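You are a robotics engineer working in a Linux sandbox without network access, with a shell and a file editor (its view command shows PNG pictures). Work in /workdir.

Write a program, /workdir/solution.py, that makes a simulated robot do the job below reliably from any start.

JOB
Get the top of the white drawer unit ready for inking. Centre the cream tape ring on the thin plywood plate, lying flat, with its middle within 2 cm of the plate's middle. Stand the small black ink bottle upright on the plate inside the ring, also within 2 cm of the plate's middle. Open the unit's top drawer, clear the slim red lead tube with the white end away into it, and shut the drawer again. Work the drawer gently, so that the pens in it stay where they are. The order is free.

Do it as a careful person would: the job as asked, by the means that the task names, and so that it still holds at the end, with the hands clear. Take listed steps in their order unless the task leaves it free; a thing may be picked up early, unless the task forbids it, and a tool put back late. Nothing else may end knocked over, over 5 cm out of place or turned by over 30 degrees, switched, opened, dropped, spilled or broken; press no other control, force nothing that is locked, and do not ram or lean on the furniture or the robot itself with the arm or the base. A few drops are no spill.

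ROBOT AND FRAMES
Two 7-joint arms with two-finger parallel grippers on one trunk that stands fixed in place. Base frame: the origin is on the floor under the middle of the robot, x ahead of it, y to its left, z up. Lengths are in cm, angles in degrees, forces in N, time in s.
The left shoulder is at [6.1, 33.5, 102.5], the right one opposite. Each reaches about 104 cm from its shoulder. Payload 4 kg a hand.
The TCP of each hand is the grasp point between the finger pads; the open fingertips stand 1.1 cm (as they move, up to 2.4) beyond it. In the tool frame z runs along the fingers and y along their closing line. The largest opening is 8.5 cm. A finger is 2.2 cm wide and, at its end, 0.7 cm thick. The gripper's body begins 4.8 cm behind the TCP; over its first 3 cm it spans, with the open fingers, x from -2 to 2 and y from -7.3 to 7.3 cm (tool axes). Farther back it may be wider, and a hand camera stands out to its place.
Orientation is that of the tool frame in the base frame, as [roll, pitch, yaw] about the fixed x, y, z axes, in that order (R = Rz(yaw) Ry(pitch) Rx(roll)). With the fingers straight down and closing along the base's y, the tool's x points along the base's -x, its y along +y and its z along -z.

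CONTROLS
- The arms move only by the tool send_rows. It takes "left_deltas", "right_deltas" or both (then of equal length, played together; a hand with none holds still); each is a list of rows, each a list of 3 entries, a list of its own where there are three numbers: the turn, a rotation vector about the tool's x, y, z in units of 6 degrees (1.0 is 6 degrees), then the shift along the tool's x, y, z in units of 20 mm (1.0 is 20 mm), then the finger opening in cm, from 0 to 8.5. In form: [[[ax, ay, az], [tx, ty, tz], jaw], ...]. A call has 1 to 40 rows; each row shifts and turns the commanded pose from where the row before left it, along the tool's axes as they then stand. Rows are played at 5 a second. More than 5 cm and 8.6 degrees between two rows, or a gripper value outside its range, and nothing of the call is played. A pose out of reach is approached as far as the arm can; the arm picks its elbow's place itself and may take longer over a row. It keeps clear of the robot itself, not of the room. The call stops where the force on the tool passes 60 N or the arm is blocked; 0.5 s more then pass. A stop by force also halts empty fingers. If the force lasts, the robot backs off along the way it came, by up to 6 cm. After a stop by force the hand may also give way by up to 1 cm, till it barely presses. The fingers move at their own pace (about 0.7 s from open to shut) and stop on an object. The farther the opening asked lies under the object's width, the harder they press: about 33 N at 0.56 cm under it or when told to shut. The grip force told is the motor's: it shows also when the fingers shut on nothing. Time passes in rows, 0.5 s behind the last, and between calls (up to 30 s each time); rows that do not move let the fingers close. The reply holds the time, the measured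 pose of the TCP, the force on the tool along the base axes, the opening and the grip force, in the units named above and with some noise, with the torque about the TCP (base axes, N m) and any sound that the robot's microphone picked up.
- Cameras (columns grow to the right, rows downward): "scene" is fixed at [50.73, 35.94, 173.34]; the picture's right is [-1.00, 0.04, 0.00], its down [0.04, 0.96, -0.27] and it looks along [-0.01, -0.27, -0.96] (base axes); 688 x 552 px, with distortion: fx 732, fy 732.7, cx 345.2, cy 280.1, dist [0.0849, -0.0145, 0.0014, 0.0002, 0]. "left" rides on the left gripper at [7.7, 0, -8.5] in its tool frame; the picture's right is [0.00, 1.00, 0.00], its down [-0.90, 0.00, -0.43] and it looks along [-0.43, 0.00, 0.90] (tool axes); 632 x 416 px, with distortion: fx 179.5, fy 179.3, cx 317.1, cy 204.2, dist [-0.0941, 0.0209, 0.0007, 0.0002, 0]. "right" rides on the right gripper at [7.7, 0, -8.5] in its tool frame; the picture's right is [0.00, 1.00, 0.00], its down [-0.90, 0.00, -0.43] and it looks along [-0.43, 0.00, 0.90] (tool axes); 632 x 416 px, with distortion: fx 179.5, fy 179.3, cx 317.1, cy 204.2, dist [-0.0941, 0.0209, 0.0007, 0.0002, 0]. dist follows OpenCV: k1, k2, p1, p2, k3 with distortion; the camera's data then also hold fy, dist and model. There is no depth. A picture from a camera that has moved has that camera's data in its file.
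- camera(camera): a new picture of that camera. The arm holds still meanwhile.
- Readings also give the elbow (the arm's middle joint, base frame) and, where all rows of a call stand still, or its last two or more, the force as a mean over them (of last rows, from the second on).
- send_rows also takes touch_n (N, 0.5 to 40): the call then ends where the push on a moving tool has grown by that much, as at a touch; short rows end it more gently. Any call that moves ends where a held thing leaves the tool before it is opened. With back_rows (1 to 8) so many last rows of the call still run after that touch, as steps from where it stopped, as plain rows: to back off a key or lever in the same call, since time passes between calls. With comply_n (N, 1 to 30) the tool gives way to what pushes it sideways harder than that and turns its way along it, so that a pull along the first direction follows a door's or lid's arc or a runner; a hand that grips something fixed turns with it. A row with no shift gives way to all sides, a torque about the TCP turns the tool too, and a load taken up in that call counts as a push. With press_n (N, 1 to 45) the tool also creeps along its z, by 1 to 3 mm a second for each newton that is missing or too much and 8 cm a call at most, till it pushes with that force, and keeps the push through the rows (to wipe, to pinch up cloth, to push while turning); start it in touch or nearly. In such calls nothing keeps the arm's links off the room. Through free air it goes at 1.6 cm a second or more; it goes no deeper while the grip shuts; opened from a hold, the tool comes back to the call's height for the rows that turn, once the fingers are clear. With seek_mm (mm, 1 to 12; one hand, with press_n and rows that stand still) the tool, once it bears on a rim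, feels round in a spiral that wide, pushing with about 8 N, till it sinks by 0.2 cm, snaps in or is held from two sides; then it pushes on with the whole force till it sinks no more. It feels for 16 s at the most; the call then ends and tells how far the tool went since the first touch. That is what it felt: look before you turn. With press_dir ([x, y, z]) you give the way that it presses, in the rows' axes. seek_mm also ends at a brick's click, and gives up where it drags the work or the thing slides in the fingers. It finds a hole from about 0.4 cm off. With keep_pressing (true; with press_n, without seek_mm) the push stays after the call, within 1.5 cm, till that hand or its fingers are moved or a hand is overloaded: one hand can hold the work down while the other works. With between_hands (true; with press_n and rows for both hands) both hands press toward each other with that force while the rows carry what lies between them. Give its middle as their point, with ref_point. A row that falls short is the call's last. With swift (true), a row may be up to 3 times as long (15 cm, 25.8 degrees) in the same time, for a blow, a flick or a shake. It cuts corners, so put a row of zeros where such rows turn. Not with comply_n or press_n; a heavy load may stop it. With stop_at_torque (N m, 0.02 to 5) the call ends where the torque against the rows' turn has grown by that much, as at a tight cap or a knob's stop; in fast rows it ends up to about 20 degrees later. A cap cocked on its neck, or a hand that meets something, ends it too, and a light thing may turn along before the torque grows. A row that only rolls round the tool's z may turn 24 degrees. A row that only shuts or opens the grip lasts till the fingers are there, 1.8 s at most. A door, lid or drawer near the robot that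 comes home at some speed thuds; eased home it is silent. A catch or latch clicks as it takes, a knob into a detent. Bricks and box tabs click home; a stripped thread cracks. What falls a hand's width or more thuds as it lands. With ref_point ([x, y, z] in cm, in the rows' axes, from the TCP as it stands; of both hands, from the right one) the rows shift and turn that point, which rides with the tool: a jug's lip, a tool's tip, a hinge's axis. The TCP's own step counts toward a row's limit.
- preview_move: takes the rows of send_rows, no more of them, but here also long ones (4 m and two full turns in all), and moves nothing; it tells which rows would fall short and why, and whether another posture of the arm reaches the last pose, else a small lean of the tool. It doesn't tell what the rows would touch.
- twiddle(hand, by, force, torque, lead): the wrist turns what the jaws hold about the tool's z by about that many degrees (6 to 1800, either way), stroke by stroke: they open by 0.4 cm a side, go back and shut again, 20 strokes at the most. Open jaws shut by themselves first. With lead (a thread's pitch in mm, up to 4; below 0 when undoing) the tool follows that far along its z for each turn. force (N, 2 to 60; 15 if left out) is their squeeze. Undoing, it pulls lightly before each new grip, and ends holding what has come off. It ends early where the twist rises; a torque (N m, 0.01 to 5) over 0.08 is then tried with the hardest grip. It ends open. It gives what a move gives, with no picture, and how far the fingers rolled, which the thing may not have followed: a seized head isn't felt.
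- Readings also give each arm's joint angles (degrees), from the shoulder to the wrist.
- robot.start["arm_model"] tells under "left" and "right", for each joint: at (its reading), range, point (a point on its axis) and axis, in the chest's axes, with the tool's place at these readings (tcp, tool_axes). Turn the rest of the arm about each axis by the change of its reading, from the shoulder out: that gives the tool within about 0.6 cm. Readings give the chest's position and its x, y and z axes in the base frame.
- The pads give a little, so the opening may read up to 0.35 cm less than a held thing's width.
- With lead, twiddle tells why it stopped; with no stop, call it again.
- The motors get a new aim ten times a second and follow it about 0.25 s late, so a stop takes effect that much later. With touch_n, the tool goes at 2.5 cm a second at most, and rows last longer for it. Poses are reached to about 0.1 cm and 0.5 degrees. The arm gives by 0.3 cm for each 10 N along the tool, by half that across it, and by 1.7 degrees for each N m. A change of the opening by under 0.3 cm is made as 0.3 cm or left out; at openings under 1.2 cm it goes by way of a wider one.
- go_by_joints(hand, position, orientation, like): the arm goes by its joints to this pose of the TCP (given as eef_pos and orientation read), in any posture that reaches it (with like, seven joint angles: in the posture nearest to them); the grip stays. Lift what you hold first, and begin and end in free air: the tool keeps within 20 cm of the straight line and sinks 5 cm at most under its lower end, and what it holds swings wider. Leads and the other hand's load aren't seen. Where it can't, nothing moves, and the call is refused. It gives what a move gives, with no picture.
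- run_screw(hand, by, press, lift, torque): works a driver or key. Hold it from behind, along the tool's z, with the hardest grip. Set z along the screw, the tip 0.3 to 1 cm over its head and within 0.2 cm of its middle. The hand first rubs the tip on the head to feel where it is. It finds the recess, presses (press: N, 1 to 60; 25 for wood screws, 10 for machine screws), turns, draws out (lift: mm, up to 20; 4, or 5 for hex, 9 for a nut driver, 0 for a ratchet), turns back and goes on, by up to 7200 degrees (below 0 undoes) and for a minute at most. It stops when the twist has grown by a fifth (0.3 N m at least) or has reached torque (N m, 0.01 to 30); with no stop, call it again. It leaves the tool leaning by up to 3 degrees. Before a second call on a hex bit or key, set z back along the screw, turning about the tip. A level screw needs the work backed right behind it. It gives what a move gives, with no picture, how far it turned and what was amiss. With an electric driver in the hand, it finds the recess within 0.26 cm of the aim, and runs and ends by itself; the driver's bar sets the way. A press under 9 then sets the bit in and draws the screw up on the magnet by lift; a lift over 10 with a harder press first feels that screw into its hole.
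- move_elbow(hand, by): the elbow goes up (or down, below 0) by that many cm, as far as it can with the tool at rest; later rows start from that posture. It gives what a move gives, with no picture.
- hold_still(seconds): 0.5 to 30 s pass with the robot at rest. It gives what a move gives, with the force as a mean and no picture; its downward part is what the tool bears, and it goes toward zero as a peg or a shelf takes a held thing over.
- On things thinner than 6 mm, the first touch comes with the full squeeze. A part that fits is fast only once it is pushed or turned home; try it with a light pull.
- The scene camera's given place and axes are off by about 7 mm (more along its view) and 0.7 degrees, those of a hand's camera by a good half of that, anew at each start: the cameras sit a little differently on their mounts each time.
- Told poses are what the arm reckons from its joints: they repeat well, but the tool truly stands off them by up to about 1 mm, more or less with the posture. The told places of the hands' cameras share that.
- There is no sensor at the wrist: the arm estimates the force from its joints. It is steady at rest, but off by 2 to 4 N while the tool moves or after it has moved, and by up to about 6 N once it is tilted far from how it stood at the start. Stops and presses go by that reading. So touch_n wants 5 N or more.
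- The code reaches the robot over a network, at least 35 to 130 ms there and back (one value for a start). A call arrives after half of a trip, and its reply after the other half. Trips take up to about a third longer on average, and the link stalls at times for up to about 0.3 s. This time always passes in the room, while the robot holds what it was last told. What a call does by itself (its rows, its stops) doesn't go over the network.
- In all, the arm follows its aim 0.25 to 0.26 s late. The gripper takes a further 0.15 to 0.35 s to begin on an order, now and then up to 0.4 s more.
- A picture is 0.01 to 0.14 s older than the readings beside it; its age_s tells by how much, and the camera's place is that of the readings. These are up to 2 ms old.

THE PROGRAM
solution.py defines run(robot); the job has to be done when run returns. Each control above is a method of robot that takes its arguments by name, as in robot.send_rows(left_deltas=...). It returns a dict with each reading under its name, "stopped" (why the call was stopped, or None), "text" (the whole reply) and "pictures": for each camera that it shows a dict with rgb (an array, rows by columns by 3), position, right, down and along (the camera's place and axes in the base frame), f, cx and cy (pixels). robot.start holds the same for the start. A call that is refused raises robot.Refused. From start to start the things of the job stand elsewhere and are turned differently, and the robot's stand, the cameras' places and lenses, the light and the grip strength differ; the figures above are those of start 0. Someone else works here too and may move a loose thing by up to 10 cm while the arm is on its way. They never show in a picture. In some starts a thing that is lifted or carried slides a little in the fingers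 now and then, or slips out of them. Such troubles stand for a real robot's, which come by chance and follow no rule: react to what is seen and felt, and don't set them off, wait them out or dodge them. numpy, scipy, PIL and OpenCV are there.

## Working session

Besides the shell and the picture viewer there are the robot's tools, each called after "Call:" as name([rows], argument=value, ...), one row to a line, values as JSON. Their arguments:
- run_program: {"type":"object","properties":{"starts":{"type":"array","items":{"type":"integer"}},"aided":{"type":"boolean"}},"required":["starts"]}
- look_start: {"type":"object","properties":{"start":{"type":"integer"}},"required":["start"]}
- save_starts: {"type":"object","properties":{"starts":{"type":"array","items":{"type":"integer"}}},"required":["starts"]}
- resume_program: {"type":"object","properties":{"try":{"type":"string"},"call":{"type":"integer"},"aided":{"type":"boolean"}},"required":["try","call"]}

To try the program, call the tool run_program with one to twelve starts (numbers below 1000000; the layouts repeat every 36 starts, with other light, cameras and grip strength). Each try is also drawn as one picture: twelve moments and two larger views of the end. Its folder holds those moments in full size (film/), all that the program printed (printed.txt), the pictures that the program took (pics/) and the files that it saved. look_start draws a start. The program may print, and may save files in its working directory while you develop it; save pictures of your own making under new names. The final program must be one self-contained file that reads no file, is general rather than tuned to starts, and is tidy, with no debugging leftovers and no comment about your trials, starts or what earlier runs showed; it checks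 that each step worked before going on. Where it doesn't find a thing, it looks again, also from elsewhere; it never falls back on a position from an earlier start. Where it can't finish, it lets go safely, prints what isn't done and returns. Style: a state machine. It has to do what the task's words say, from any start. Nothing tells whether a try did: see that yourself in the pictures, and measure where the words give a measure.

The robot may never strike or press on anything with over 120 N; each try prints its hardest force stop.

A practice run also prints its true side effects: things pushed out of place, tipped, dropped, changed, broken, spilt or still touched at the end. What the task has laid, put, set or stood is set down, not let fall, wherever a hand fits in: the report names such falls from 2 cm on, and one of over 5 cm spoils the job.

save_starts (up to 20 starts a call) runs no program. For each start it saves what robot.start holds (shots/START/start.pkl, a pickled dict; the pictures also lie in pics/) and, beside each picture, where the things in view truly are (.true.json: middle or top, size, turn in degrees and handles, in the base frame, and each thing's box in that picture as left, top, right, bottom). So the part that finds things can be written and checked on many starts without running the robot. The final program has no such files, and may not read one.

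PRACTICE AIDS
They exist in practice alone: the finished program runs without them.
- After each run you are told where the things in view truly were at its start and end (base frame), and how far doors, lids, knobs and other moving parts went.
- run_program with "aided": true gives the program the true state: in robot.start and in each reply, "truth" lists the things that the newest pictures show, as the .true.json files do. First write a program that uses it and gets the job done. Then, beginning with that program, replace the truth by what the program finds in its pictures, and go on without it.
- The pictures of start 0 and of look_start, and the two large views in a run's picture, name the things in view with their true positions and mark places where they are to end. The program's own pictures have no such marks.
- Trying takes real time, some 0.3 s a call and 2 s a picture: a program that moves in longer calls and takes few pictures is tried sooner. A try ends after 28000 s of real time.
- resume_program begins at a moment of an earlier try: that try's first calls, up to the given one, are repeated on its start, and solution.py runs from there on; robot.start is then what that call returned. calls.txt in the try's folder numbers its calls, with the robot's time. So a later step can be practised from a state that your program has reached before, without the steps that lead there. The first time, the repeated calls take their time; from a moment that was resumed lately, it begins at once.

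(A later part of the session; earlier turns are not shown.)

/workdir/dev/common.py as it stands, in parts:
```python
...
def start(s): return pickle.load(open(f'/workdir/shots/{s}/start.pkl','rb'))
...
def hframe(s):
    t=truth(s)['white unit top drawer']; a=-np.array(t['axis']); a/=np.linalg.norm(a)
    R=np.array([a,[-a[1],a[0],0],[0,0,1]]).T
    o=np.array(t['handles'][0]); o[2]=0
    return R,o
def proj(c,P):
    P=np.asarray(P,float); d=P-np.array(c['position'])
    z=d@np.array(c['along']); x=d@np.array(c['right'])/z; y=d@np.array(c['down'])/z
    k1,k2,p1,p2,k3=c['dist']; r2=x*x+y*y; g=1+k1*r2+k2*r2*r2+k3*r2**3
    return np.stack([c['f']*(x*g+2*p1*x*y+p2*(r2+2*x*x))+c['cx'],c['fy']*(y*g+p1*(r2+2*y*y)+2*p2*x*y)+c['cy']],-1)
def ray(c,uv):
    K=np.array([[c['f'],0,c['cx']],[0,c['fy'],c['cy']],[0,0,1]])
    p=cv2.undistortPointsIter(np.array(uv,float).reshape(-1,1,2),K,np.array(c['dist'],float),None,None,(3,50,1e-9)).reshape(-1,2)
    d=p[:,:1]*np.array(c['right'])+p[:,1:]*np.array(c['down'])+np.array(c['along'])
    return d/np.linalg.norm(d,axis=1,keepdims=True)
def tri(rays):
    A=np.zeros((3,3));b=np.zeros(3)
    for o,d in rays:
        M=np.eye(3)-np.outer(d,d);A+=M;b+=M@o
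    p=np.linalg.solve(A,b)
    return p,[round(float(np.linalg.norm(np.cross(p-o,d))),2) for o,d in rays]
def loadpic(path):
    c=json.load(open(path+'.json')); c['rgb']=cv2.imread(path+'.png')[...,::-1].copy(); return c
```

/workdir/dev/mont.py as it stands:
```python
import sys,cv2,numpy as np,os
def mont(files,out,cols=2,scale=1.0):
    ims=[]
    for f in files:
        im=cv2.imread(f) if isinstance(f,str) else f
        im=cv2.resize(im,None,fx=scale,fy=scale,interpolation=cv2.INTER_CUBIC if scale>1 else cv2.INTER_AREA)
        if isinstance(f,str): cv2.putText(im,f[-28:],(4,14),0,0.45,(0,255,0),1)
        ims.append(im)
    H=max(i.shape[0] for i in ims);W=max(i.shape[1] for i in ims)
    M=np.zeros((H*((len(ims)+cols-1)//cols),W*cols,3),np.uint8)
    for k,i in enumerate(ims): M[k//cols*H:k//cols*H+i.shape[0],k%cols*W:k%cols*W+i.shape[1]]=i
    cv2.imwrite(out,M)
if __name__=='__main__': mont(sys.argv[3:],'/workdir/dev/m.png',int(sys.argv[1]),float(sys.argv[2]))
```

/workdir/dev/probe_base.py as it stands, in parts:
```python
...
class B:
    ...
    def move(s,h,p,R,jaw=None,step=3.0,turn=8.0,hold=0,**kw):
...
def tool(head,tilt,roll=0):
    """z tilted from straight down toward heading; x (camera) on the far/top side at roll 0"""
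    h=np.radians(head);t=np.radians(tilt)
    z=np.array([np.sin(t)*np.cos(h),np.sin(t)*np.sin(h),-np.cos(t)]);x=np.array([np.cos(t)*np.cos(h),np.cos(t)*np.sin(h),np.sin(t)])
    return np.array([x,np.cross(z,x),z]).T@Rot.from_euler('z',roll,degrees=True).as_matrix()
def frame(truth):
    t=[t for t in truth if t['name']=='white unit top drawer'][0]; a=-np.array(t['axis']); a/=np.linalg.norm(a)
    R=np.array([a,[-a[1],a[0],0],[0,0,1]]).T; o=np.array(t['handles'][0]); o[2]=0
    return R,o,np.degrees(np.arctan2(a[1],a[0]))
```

View /workdir/dev/m.png

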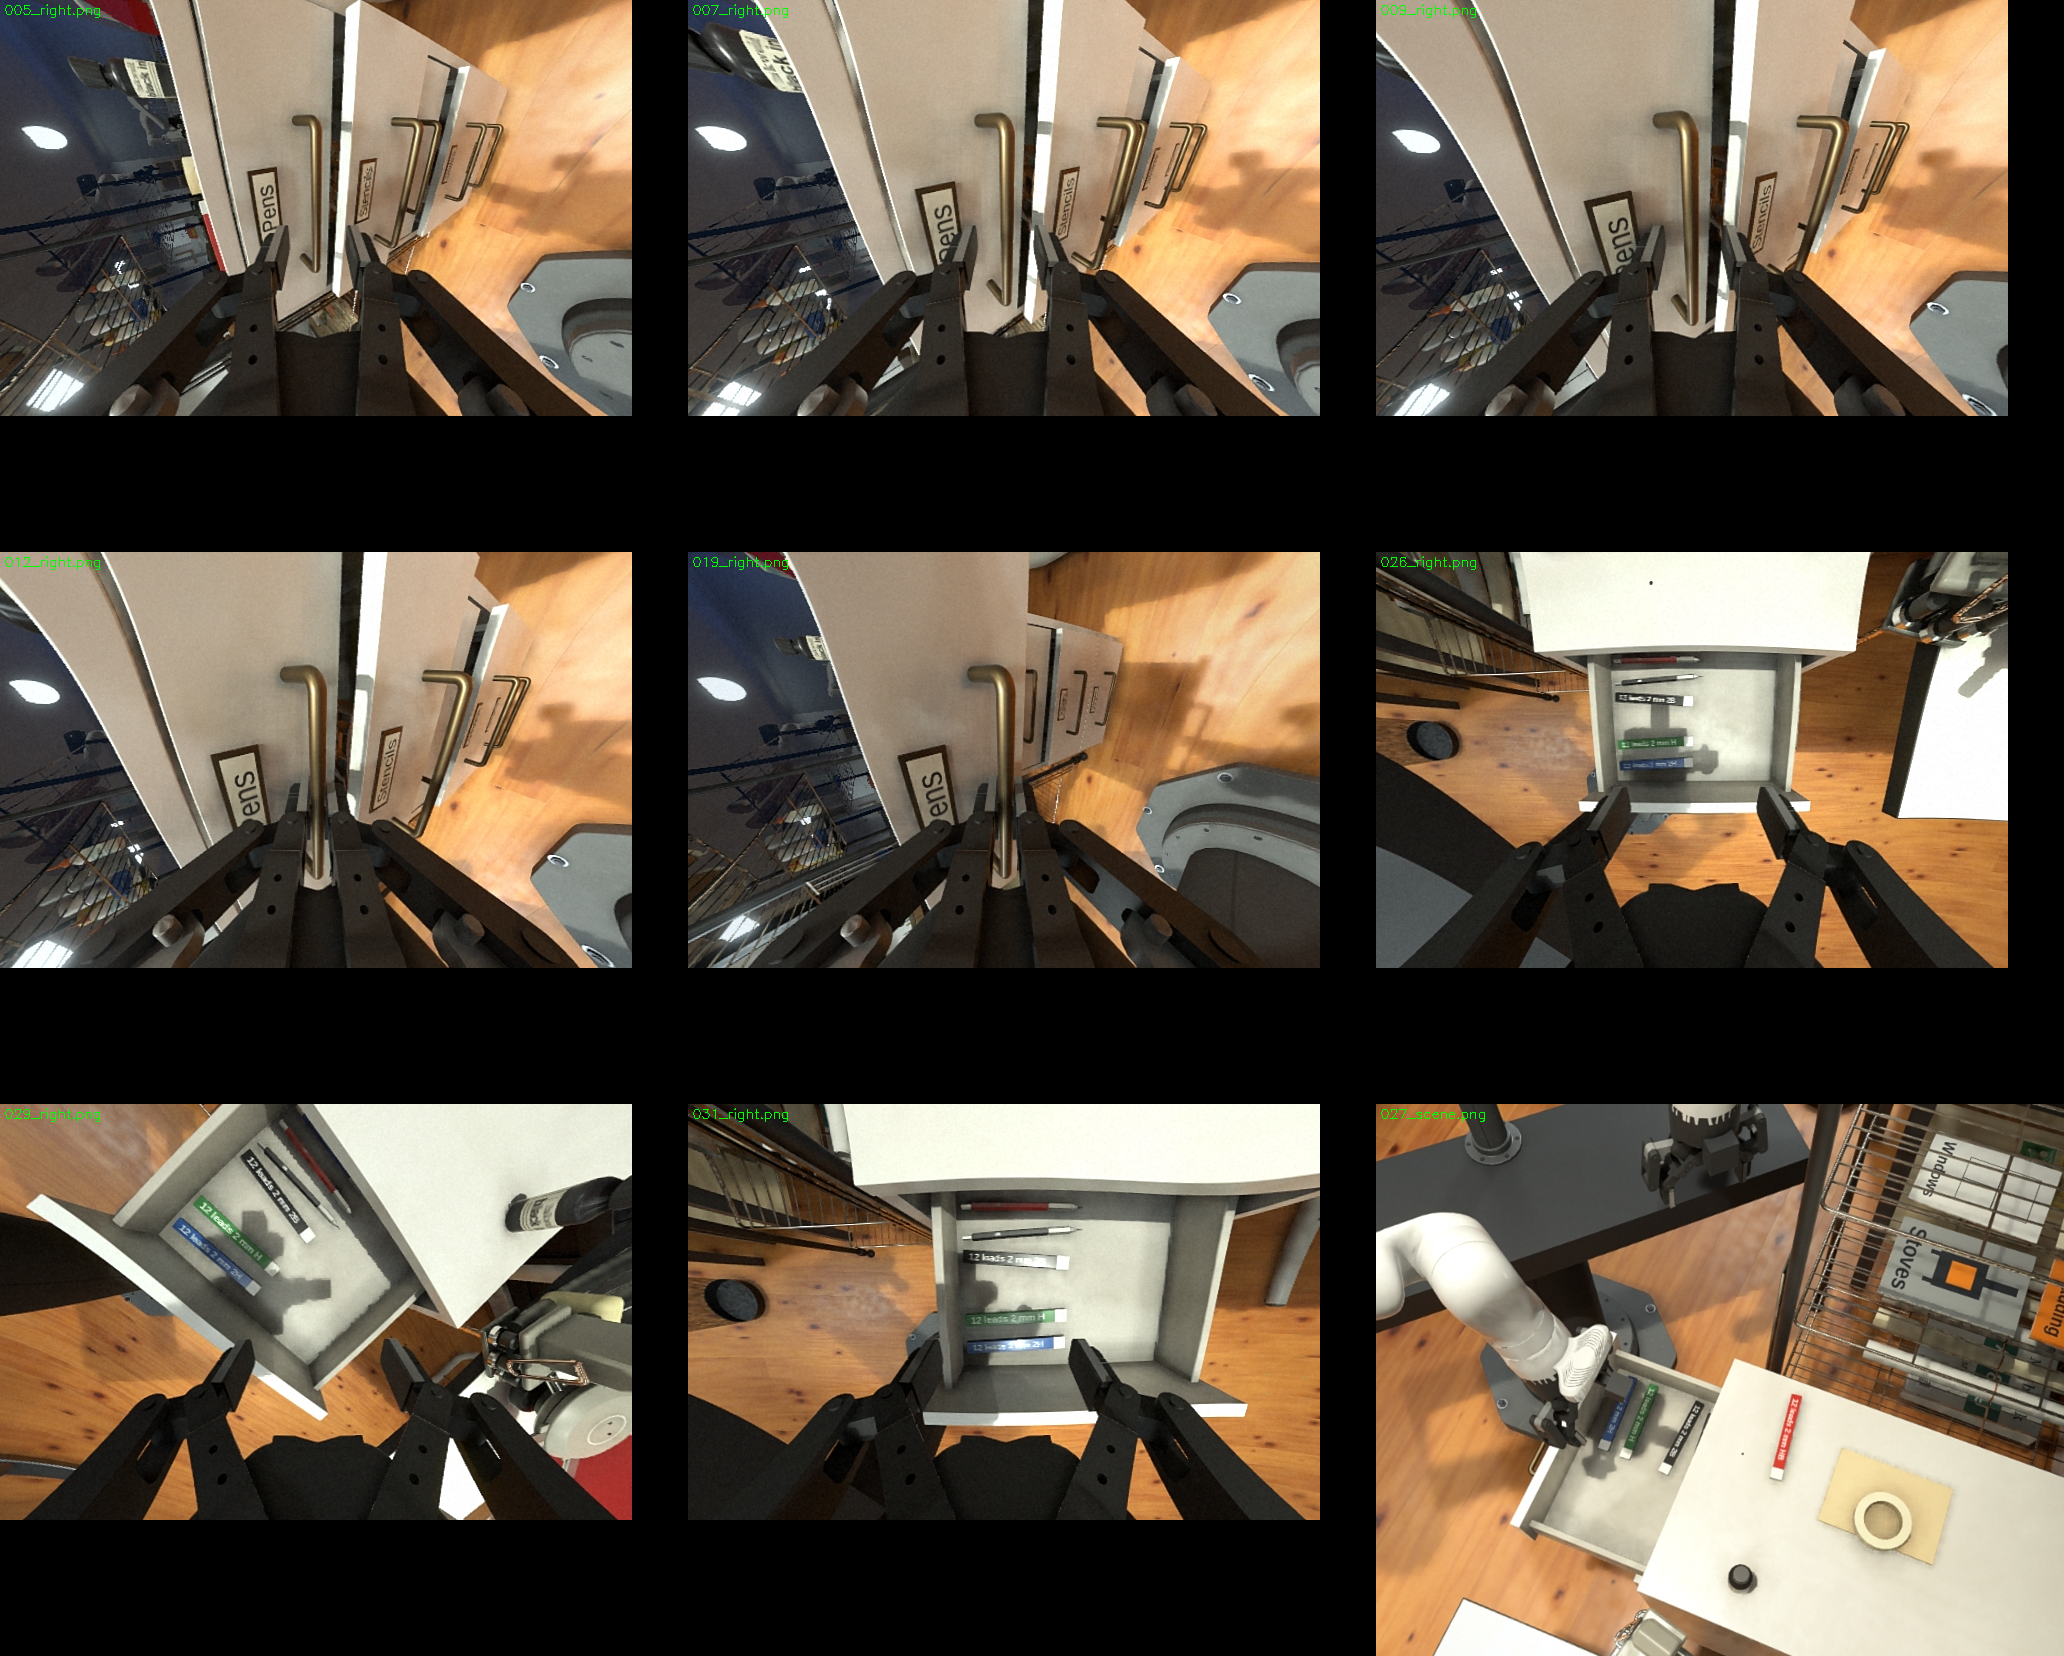

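```bash
cd /workdir/dev; cat > tri2.py <<'E'
from common import *
R,o=hframe(3)
C={k:loadpic(f'../runs/004_start3/pics/{n}') for k,n in zip('abc',['026_right','029_right','031_right'])}
off={'a':(1376,552),'b':(0,1104),'c':(688,1104)}
def R_(k,x,y):
    c=C[k];uv=(x-off[k][0],y-off[k][1])
    return R.T@(c['position']-o),R.T@ray(c,[uv])[0]
def T(name,l):
    p,e=tri([R_(*a) for a in l]);print(name,p.round(1),e)
def Z(name,z,l):
    out=[]
    for a in l:
        oo,d=R_(*a);out.append((oo+d*(z-oo[2])/d[2]).round(1)[:2].tolist())
    print(name,out)
T('front panel top inner L',[('a',1579,802),('b',38,1194),('c',925,1412)])
T('front panel top outer L',[('a',1580,811),('b',27,1203),('c',924,1424)])
T('front panel top inner R',[('a',1809,800),('b',327,1412),('c',1247,1403)])
T('front panel top outer R',[('a',1810,810),('b',321,1420),('c',1246,1416)])
T('side R top front outer',[('a',1794,786),('b',327,1386),('c',1203,1383)])
T('side L top front outer',[('a',1593,790),('b',113,1221)])
Z('floor front R',58.8,[('a',1772,781),('b',311,1353),('c',1152,1361)])
Z('floor front L',58.8,[('a',1616,781),('b',160,1240),('c',962,1363)])
Z('blue end',59.7,[('a',1692,763),('b',256,1290),('c',1064,1343)])
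Z('black end',59.7,[('a',1692,701),('b',312,1237),('c',1069,1263)])
Z('pencil tip',59.3,[('a',1701,678),('b',341,1230),('c',1082,1229)])
for p in [[42.1,5,59.2],[39.4,2.3,59.2],[47.2,10.1,59.2],[50.1,11.7,59.3],[52.3,14,59.3]]: print((R.T@(np.array(p)-o)).round(1))
E
python3 tri2.py; cat > iktest.py <<'E'
from common import *
import re
from scipy.spatial.transform import Rotation as Rot
import sys; from probe_base import tool
st=start(3);m=st['arm_model']['right'];ch=np.array(st['chest position']);A=np.array(st['chest axes']).T
pt=np.array(m['point'])@A.T+ch;ax=np.array(m['axis'])@A.T;ax/=np.linalg.norm(ax,axis=1,keepdims=True);q0=np.radians(m['at']);tcp=A@m['tcp']+ch;R0=A@np.array(m['tool_axes']).T
def fk(q):
    R=np.eye(3);t=np.zeros(3);P=[];X=[]
    for i in range(7):
        P.append(R@pt[i]+t);X.append(R@ax[i]);Q=Rot.from_rotvec(ax[i]*(q[i]-q0[i])).as_matrix()
        t=t+R@(pt[i]-Q@pt[i]);R=R@Q
    return R@tcp+t,R@R0,np.array(P),np.array(X)
print(np.round(fk(np.zeros(7))[2],2),np.round(fk(np.zeros(7))[3],3),fk(np.zeros(7))[:2])
def track(q,q1):
    p0,Ra,_,_=fk(q);p1,Rb,_,_=fk(q1);rv=Rot.from_matrix(Ra.T@Rb).as_rotvec()
    for s in np.linspace(0,1,60):
        for it in range(2):
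            p,R,P,X=fk(q);J=np.vstack([np.cross(X,p-P).T/100,X.T])
            e=np.r_[(p0+(p1-p0)*s-p)/100,Rot.from_matrix(Ra@Rot.from_rotvec(rv*s).as_matrix()@R.T).as_rotvec()]
            q=q+J.T@np.linalg.solve(J@J.T+1e-5*np.eye(6),e)
    return q
for run in('003','004'):
    q=q0
    for l in open(f'../runs/{run}_start3/printed.txt'):
        if not l.startswith('move'): continue
        q1=np.radians(eval(re.search(r' q (\[.*?\])',l)[1]));el=np.array(eval(re.search(r' el (\[.*?\])',l)[1]))
        qp=track(q,q1);print(np.degrees(q1).round(),'pred-real',np.degrees(qp-q1).round(),'elbow',(fk(qp)[2][3]-el).round(1),'fk',fk(q1)[0].round(1));q=q1
E
python3 iktest.py
```

```text
front panel top inner L [-15.3  15.8  68.3] [0.02, 0.19, 0.18]
front panel top outer L [-16.6  15.9  68.3] [0.13, 0.12, 0.02]
front panel top inner R [-14.9 -15.6  68.3] [0.11, 0.22, 0.11]
front panel top outer R [-16.4 -16.1  68.2] [0.09, 0.15, 0.06]
side R top front outer [-13.8 -14.5  65.8] [0.3, 0.46, 0.64]
side L top front outer [-16.9  17.9  60.6] [0.43, 0.43]
floor front R [[-15.3, -14.7], [-13.2, -12.9], [-15.2, -14.1]]
floor front L [[-15.4, 14.5], [-15.8, 13.7], [-15.0, 14.2]]
blue end [[-11.6, 0.3], [-11.6, 0.6], [-11.7, 0.2]]
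black end [[-1.1, 0.3], [-1.0, 0.6], [-1.2, 0.1]]
pencil tip [[2.7, -1.1], [3.0, -1.5], [3.1, -1.5]]
[-8.2  6.8 59.2]
[-12.    6.8  59.2]
[-1.   6.8 59.2]
[ 2.2  5.9 59.3]
[ 5.4  5.9 59.3]
[[  6.02 -33.    89.62]
 [  6.03 -33.54 102.46]
 [  6.02 -34.17 123.49]
 [  6.02 -33.54 144.54]
 [  6.03 -32.9  165.38]
 [  6.02 -32.88 175.97]
 [  6.03 -32.86 192.72]] [[ 0.     0.     1.   ]
 [-0.     1.     0.   ]
 [ 0.    -0.    -1.   ]
 [-0.001  1.     0.   ]
 [ 0.    -0.    -1.   ]
 [-0.     1.     0.   ]
 [ 0.     0.    -1.   ]] (array([  6.03169739, -32.85958625, 206.92362998]), array([[-1.00000013e+00,  4.35707372e-04, -9.40651679e-05],
       [-4.35952222e-04, -1.00000013e+00, -5.47172718e-05],
       [-9.39890909e-05, -5.47763606e-05,  1.00000024e+00]]))
[ 10.  31. -18.  80.  10.  71.  60.] pred-real [ 0. -0.  0.  0. -0. -0.  0.] elbow [ 0.   0.1 -0.1] fk [ 52.4 -14.5  97.1]
[ 32.  25.  -8. 109.   2.  26.   5.] pred-real [ 0. -0.  0.  0. -0. -0.  0.] elbow [-0.  0. -0.] fk [45.6 -0.9 90.1]
[ 19.  92. -12. 124.  20. -99.  25.] pred-real [  8.  -1.   8.   0.  -4.  -3. -11.] elbow [-2.2  5.5  0.9] fk [47.1  0.3 65.9]
[ -7.  94. -49. 129.   2. -72. -22.] pred-real [-0.  0. -0. -0. -0.  0.  1.] elbow [-0.  -0.2 -0.2] fk [47.   0.4 68. ]
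[ 18.  76. -18. 130.   8. -76.  25.] pred-real [ 0. -0.  0.  0.  0. -0. -0.] elbow [-0.1  0.1 -0. ] fk [47.   0.4 67.9]
[ 17.  31. -24. 130.  -7. -24.  21.] pred-real [-0.  0. -1. -0. -1. -0.  1.] elbow [ 0.1 -0.2 -0.1] fk [47.1  0.3 88. ]
[ 36.  46.  -9.  98. -18.  -9.  24.] pred-real [-0.  0. -0. -0. -1. -0.  1.] elbow [ 0.1  0.  -0. ] fk [57.7 15.2 85. ]
[ 39.  67.  -9.  67. -16.  -9.  24.] pred-real [-0.  0. -0. -0. -1. -0.  1.] elbow [ 0.1 -0.   0. ] fk [69.1 26.5 80. ]
[ 10.  31. -18.  80.  10.  70.  60.] pred-real [ 0. -0.  0.  0. -0. -0.  0.] elbow [-0.  -0.  -0.1] fk [ 52.5 -14.5  97.2]
[ -4.  60. -59. 131. -42. -48. -19.] pred-real [-1.  2. -2. -0. -1. -2.  3.] elbow [ 0.6 -0.8 -1.2] fk [45.6 -1.  80. ]
[ -4.  95. -46. 121.   3. -68. -25.] pred-real [-0.  0. -0. -0. -0.  0.  0.] elbow [-0.  -0.1 -0.3] fk [49.2  2.5 65. ]
[ -2.  96. -47. 114.   2. -62. -25.] pred-real [-0.  0. -0. -0. -0.  0.  0.] elbow [-0.  -0.1 -0.1] fk [51.5  4.9 62.9]
[ -0.  98. -47. 110.   3. -60. -26.] pred-real [-0.  0. -0. -0. -0.  0.  0.] elbow [-0. -0.  0.] fk [52.7  6.1 61.8]
[ -0.  97. -47. 110.   2. -60. -26.] pred-real [-0.  0. -0. -0. -0.  0.  0.] elbow [0.1 0.  0. ] fk [52.8  6.1 61.8]
[ -2.  98. -46. 113.   4. -63. -26.] pred-real [-0.  0. -0. -0. -0.  0.  0.] elbow [ 0.  -0.  -0.1] fk [51.5  4.8 61.8]
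[ -6. 100. -42. 123.  10. -71. -26.] pred-real [-0.  0. -0. -0. -0.  0.  0.] elbow [-0.  -0.1 -0.1] fk [47.1  0.3 61.8]
[-10. 103. -37. 130.  16. -78. -24.] pred-real [-0.  0. -0. -0. -0.  0.  0.] elbow [0.1 0.1 0. ] fk [42.9 -3.9 61.8]
[-14. 107. -30. 138.  23. -86. -22.] pred-real [ 0. -0.  0.  0.  0. -0. -0.] elbow [ 0.1  0.  -0. ] fk [38.6 -8.2 61.8]
[-14. 108. -29. 137.  24. -86. -22.] pred-real [-0.  0. -0. -0. -0.  0.  0.] elbow [0.1 0.  0. ] fk [38.5 -8.2 61.3]
[-16. 109. -26. 144.  27. -93. -19.] pred-real [ 0. -0.  0.  0.  0. -0. -0.] elbow [0.1 0.1 0. ] fk [ 36.4 -10.4  64. ]
[-20. 110. -31. 145.  23. -90. -12.] pred-real [ 5. -3.  3.  0.  1. -3. -7.] elbow [1.8 3.1 2. ] fk [ 36.4 -10.3  64.6]
[ -2.  63. -71. 108. -99. -57. 123.] pred-real [  40.  -25.   71.    1.   92.   76. -109.] elbow [-16.6  17.6  13.7] fk [45.5 -1.  80.1]
[ -7.  74. -76. 105. -89. -63. 176.] pred-real [ 1. -5.  6.  0. -4.  7.  0.] elbow [-1.   1.2  3.2] fk [49.6 -3.4 75.7]
[  9.  78. -73. 105. -82. -66. 108.] pred-real [ 0. -0.  0.  0. -0.  0. -0.] elbow [0.  0.1 0.1] fk [41.4  6.1 72. ]
```

```bash
cd /workdir/dev; cat > kin0.py <<'E'
import numpy as np
from scipy.spatial.transform import Rotation as Rot
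def pose(position=(0, 0, 0), rotation=None):
    T = np.eye(4); T[:3, 3] = position
    if rotation is not None: T[:3, :3] = rotation
    return T
def unit_vector(v): return v / np.linalg.norm(v, axis=-1, keepdims=True)
class Arm:
    def __init__(self, side, start):
        model = start["arm_model"][side]
        chest = np.array(start["chest axes"])
        origin = np.array(start["chest position"])
        self.side = side
        self.given = np.radians(model["at"])
        self.low, self.high = np.radians(model["range"]).T
        self.points = np.array(model["point"]) @ chest + origin
        self.axes = unit_vector(np.array(model["axis"]) @ chest)
        self.tool = pose(np.array(model["tcp"]) @ chest + origin,
                         Rot.from_matrix((np.array(model["tool_axes"]) @ chest).T).as_matrix())
        self.skews = np.cross(np.eye(3), self.axes[:, None, :])
        self.frame = np.eye(4)
    def forward(self, q):
        turn = (np.atleast_2d(q) - self.given)[..., None, None]
        steps = np.zeros(turn.shape[:2] + (4, 4))
        steps[..., :3, :3] = np.eye(3) + np.sin(turn) * self.skews + (1 - np.cos(turn)) * (self.skews @ self.skews)
        steps[..., :3, 3] = self.points - (steps[..., :3, :3] @ self.points[..., None])[..., 0]
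        steps[..., 3, 3] = 1
        steps[:, 0] = self.frame @ steps[:, 0]
        for i in range(1, 7): steps[:, i] = steps[:, i - 1] @ steps[:, i]
        R = steps[..., :3, :3]
        return steps[:, 6] @ self.tool, (R @ self.points[..., None])[..., 0] + steps[..., :3, 3], (R @ self.axes[..., None])[..., 0]
    def step(self, q, target, n=2):
        for _ in range(n):
            T, points, axes = self.forward(q)
            J = np.concatenate([np.cross(axes, T[:, None, :3, 3] - points) / 100, axes], axis=2)
            error = np.concatenate([(target[:3, 3] - T[:, :3, 3]) / 100, np.cross(T[:, :3, :3], target[:3, :3], axis=-2).sum(axis=2) / 2], axis=1)
            q = q + (J @ np.linalg.solve(J.transpose(0, 2, 1) @ J + 1e-5 * np.eye(6), error[..., None]))[..., 0]
        return q
    def postures(self, target, swivels=np.radians(np.arange(-105, 106, 15))):
        T0, P, A = (x[0] for x in self.forward(np.zeros(7)))
        upper, fore = P[3, 2] - P[1, 2], P[5, 2] - P[3, 2]
        wrist = target[:3, 3] - (T0[2, 3] - P[5, 2]) * target[:3, 2]
        span = np.linalg.norm(wrist - P[1])
        if not upper - fore < span < upper + fore: return np.zeros((0, 7))
        line = (wrist - P[1]) / span
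        side = unit_vector(np.cross([0, 0, 1], line))
        out = np.cos(swivels)[:, None] * np.cross(line, side) + np.sin(swivels)[:, None] * side
        lean = np.arccos((upper**2 + span**2 - fore**2) / (2 * upper * span))
        bend = np.arccos((span**2 - upper**2 - fore**2) / (2 * upper * fore))
        along, hinge = np.cos(lean) * line + np.sin(lean) * out, np.cross(out, line)
        B = self.frame[:3, :3]
        R3 = np.stack([np.cross(hinge, along), hinge, along], axis=2)
        R4 = R3 @ Rot.from_euler('y', bend).as_matrix()
        a = Rot.from_matrix(B.T @ R3).as_euler('ZYZ')
        b = Rot.from_matrix(R4.transpose(0, 2, 1) @ target[:3, :3] @ T0[:3, :3].T @ B).as_euler('ZYZ')
        flip = lambda e: e * [1, -1, 1] + [np.pi, 0, np.pi]
        signs = np.sign((A @ B).sum(axis=1))
        q = np.vstack([np.c_[s, np.full(len(s), bend), w] for s in (a, flip(a)) for w in (b, flip(b))]) * signs
        q = self.step((q + np.pi) % (2 * np.pi) - np.pi, target, 4)
        ok = np.all((q > self.low) & (q < self.high), axis=1) & (np.abs(self.forward(q)[0] - target).max(axis=(1, 2)) < 0.02)
        return q[ok]
E
cat > t.py <<'E'
from common import *
from kin0 import *
from probe_base import tool
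import time
st=start(3)
for h in('left','right'):
    a=Arm(h,st);T=a.forward(np.radians(st[h+'_joint angles']))[0][0];print(T.round(2))
    t=time.time();q=a.postures(T);print(len(q),time.time()-t, np.degrees(q[np.abs(q-a.given).sum(1).argmin()]).round(),st[h+'_joint angles'])
for r in (90,-90,0):
  q=a.postures(pose([29,24,82],tool(80,85,r)));print(r,len(q));print(np.degrees(q[np.argsort(np.abs(q-a.given).sum(1))[:3]]).round())
E
python3 t.py; cd ..; cat dev/probe_base.py dev/kin0.py > solution.py; cat >> solution.py <<'E'
def run(robot):
    b=B(robot); a=Arm('right',robot.start)
    def go(T=None,q=None,sw=None):
        cur=np.radians(b.last['right_joint angles'])
        if q is None:
            Q=a.postures(T) if sw is None else a.postures(T,np.radians([sw]))
            q=Q[np.abs(Q-cur).sum(1).argmin()]
        T=a.forward(q)[0][0]; t0=b.last['clock']
        try:
            b.last=robot.go_by_joints(hand='right',position=T[:3,3].tolist(),orientation=Rot.from_matrix(T[:3,:3]).as_euler('xyz',degrees=True).tolist(),like=np.degrees(q).tolist())
        except robot.Refused as e:
            print('refused',e); return
        print('go dq',np.degrees(q-cur).round(),'err',np.round(b.last['right_joint angles']-np.degrees(q),1),'perr',np.round(b.last['right_eef_pos']-T[:3,3],2),'dt',round(b.last['clock']-t0,1),b.last['stopped'],b.last['text'][:60].replace('\n','|'))
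    T=pose([45,-12,97],tool(45,10))
    go(T); go(T,sw=-30); go(T,sw=-50); go(T,sw=10)
    cur=np.radians(b.last['right_joint angles']); go(q=cur+np.radians([2,1,0,0,1,0,3]))
    go(pose([40,-5,88],tool(70,60,0)),sw=-30)
    go(pose([32,5,83],tool(80,80,0)),sw=-30)
    b.move('right',[29,24,82],tool(80,85,0)); robot.camera(camera='left'); robot.camera(camera='scene')
    b.move('right',[29,24,82],tool(80,85,90)); robot.camera(camera='left'); robot.camera(camera='scene')
    b.move('right',[29,32,82],tool(80,85,90),jaw=1.6,hold=4); robot.camera(camera='left'); robot.camera(camera='right')
    b.move('right',[27,32,82],tool(80,85,180)); robot.camera(camera='left')
    b.move('right',[27,24,82],tool(80,85,180)); robot.camera(camera='left')
E
```

```text
[[-1.   -0.   -0.   31.03]
 [-0.    1.   -0.   21.24]
 [ 0.   -0.   -1.   97.47]
 [ 0.    0.    0.    1.  ]]
57 0.0029768943786621094 [ 25.   1.   1. 120.  -0.  59. 155.] [6.7, 1.5, -18.5, 119.4, 0.5, 59.2, 154.5]
[[ -1.    -0.     0.    52.48]
 [ -0.     1.    -0.   -14.38]
 [ -0.    -0.    -1.    97.19]
 [  0.     0.     0.     1.  ]]
45 0.0020678043365478516 [ -5.  38. -48.  80.  28.  75. 136.] [-1.5, 35.1, -40.2, 80.2, 22.9, 72.9, 139.8]
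90 50
[[  26.   84.  -38.  122. -146.   77.  134.]
 [  18.   92.  -49.  121. -146.   69.  147.]
 [  35.   78.  -26.  122. -148.   85.  122.]]
-90 50
[[ 18.  92. -49. 121.  35. -69. 147.]
 [ 26.  84. -38. 122.  34. -77. 134.]
 [ 12. 101. -58. 121.  33. -61. 160.]]
0 51
[[  4. 122. -77. 121.  22. -48. 102.]
 [  7. 111. -68. 121.  28. -54.  85.]
 [ 12. 101. -58. 121.  33. -61.  70.]]
```

Call:
run_program(starts=[3], aided=true)

```text
start 3: the program ran to its end; ended at 38 s after 20 calls; force stops 0; side effects: none; picture: runs/005_start3/film.png
truly, at the start (base frame, cm): drafting tape middle [72.7, 29.2, 71.3], turned -45.0 degrees; plywood blank middle [70.7, 31.1, 70.2], turned 45.0 degrees; ink bottle middle [72.1, 8.5, 73.3], turned -45.0 degrees; white unit top drawer middle [69.5, 22.9, 61.0], slid to 0.6 (shut 0.0, open 38.0); lead tube middle [56.6, 22.8, 70.4], turned -39.0 degrees; folded drafting arm protractor head middle [82.5, -14.3, 76.6], turned to -0.0 degrees (shut -45.0, open 45.0); ink bottle cap middle [72.1, 8.5, 76.2], turned -45.0 degrees
truly, at the end (base frame, cm): drafting tape middle [72.7, 29.2, 71.3], turned -45.0 degrees; plywood blank middle [70.7, 31.1, 70.2], turned 45.0 degrees; ink bottle middle [72.1, 8.5, 73.3], turned -45.0 degrees; white unit top drawer middle [69.5, 22.9, 61.0], slid to 0.6 (shut 0.0, open 38.0); lead tube middle [56.6, 22.8, 70.4], turned -39.0 degrees; brochure middle [43.4, 58.1, 71.2], turned -45.0 degrees; spring clip jaw middle [49.2, 17.7, 48.4], turned to -0.0 degrees (shut 0.0, open 24.0)
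truly, parts that move: white unit top drawer slides from 0 (shut) to 380 (open) mm: 6 at the start, 6 to 6 on the way, 6 at the end; folded drafting arm protractor head turns from -45 (shut) to 45 (open) degrees: -0 at the start, -0 to -0 on the way, -0 at the end; spring clip jaw turns from 0 (shut) to 24 (open) degrees: -0 at the start, -0 to -0 on the way, -0 at the end; spring clip jaw turns from 0 (shut) to 24 (open) degrees: -0 at the start, -0 to -0 on the way, -0 at the end; spring clip jaw turns from 0 (shut) to 24 (open) degrees: -0 at the start, -0 to -0 on the way, -0 at the end; spring clip jaw turns from 0 (shut) to 24 (open) degrees: -0 at the start, -0 to -0 on the way, -0 at the end
go dq [  -2.  -14.    1.   22.   -9.  -21. -135.] err [ 0.1  0.2 -0.1 -0.3  0.1  0.4 -0. ] perr [0.   0.05 0.01] dt 7.6 None clock: 7.6|left_eef_pos: [31.04, 21.27, 97.5]|left_orientati
go dq [-14.   8. -24.  -0.  16.   4. -15.] err [ 1.4 -1.   2.7 -0.4 -2.2 -0.5  2.2] perr [0.05 0.03 0.03] dt 1.7 None clock: 9.3|left_eef_pos: [31.04, 21.26, 97.5]|left_orientati
go dq [ -7.  14. -22.   0.  19.  11. -18.] err [ 0.5 -2.   2.9 -0.3 -2.7 -1.8  2.5] perr [0.03 0.05 0.01] dt 1.6 None clock: 10.9|left_eef_pos: [31.04, 21.26, 97.5]|left_orientat
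go dq [ 70. -23. 109.   3. -60. -13.  56.] err [ 0.9  0.2  1.  -0.1 -0.1  0.   0.3] perr [ 0.01 -0.   -0.07] dt 5.7 None clock: 16.6|left_eef_pos: [31.04, 21.26, 97.5]|left_orientat
go dq [2. 1. 0. 0. 1. 0. 3.] err [-1.  -0.1 -1.5  0.1  0.6 -0.3 -0.7] perr [ 0.    0.01 -0.02] dt 0.9 None clock: 17.5|left_eef_pos: [31.05, 21.26, 97.5]|left_orientat
go dq [-73.  31. -70.  39.  57. -90.  -7.] err [-0.1  0.  -0.4 -0.2 -0.3  0.4 -0.1] perr [ 0.03 -0.01  0.02] dt 5.4 None clock: 22.9|left_eef_pos: [31.04, 21.26, 97.5]|left_orientat
go dq [ 23.  30.  18.  -2.  14. -37.  18.] err [-0.9  0.6 -1.1 -0.  -0.3  1.1  1.1] perr [-0.05  0.03 -0.02] dt 2.5 None clock: 25.4|left_eef_pos: [31.04, 21.27, 97.5]|left_orientat
move right [29. 24. 82.] err [-0.07 -0.05  0.04] 0.1 stop None q [23.2, 86.8, -41.5, 121.6, 34.4, -74.8, 47.9] el [44.9, -17.1, 105.31] F [4.7, 0.9, 4.1] gap 8.53 t 27.6 [] 4.5
move right [29. 24. 82.] err [ 0.17  0.05 -0.02] 0.5 stop None q [7.5, 109.9, -66.6, 120.7, 29.2, -54.2, -7.3] el [45.51, -28.8, 88.69] F [5.6, 0.1, 3.4] gap 8.53 t 30.8 [] 5.9
move right [29. 32. 82.] err [-0.08  0.   -0.05] 0.2 stop None q [18.4, 108.4, -71.4, 109.2, 25.5, -52.7, -9.1] el [44.4, -21.29, 89.8] F [3.7, 0.4, 2.7] gap 1.66 t 33.0 [] 4.4
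move right [27. 32. 82.] err [0.05 0.02 0.01] 0.3 stop None q [19.3, 111.4, -73.7, 110.5, 24.8, -54.1, -95.0] el [43.49, -20.89, 87.71] F [5.8, 0.6, 3.7] gap 1.66 t 36.2 [] 7.0
move right [27. 24. 82.] err [-0.02 -0.06  0.01] 0.5 stop None q [10.5, 109.9, -65.3, 123.0, 29.3, -60.0, -96.3] el [45.32, -26.6, 88.69] F [3.7, 2.6, 3.5] gap 1.66 t 37.5 [] 2.6
```

```bash
cd /workdir/dev; cat > hand3.py <<'E'
from common import *
from mont import mont
from probe_base import tool
import glob
fs=sorted(glob.glob('../runs/005_start3/pics/*_left.png'))[1:]
P=[([29,24,82],tool(80,85,0)),([29,24,82],tool(80,85,90)),([29,32,82],tool(80,85,90)),([27,32,82],tool(80,85,180)),([27,24,82],tool(80,85,180))]
ims=[]
for f,(p,R) in zip(fs,P):
    c=loadpic(f[:-4]);im=(255*(c['rgb'][...,::-1]/255.)**0.6).astype(np.uint8)
    # rectify on the tool plane that faces the camera
    ax=0 if abs(R[2,1])>0.7 else 1
    S=16;zs=np.arange(-36*S,4*S)/S;xs=np.arange(-12*S,12*S)/S
    Z,X=np.meshgrid(zs,xs);Q=np.zeros(Z.shape+(3,));Q[...,2]=Z;Q[...,ax]=X
    uv=proj(c,p+Q@R.T).astype(np.float32);o=cv2.remap(im,uv[...,0],uv[...,1],cv2.INTER_CUBIC)
    for z in range(-35,4,5): cv2.line(o,((z+36)*S,0),((z+36)*S,24*S),(0,255,0),1);cv2.putText(o,str(z),((z+36)*S+2,12),0,.4,(0,255,0))
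    for x in range(-10,11,5): cv2.line(o,(0,(x+12)*S),(40*S,(x+12)*S),(0,255,0),1);cv2.putText(o,'xy'[ax]+str(x),(2,(x+12)*S-2),0,.4,(0,255,0))
    print(f,(R.T@(c['position']-np.array(p))).round(1));ims.append(o)
mont(ims,'m.png',2,1)
E
python3 hand3.py
```

```text
../runs/005_start3/pics/012_left.png [23.5 -5.1 -5.9]
../runs/005_start3/pics/015_left.png [ -5.1 -23.5  -5.9]
../runs/005_start3/pics/018_left.png [ -3.7 -22.8 -13.7]
../runs/005_start3/pics/022_left.png [-22.9   1.7 -13.4]
../runs/005_start3/pics/024_left.png [-23.5   3.1  -5.5]
```

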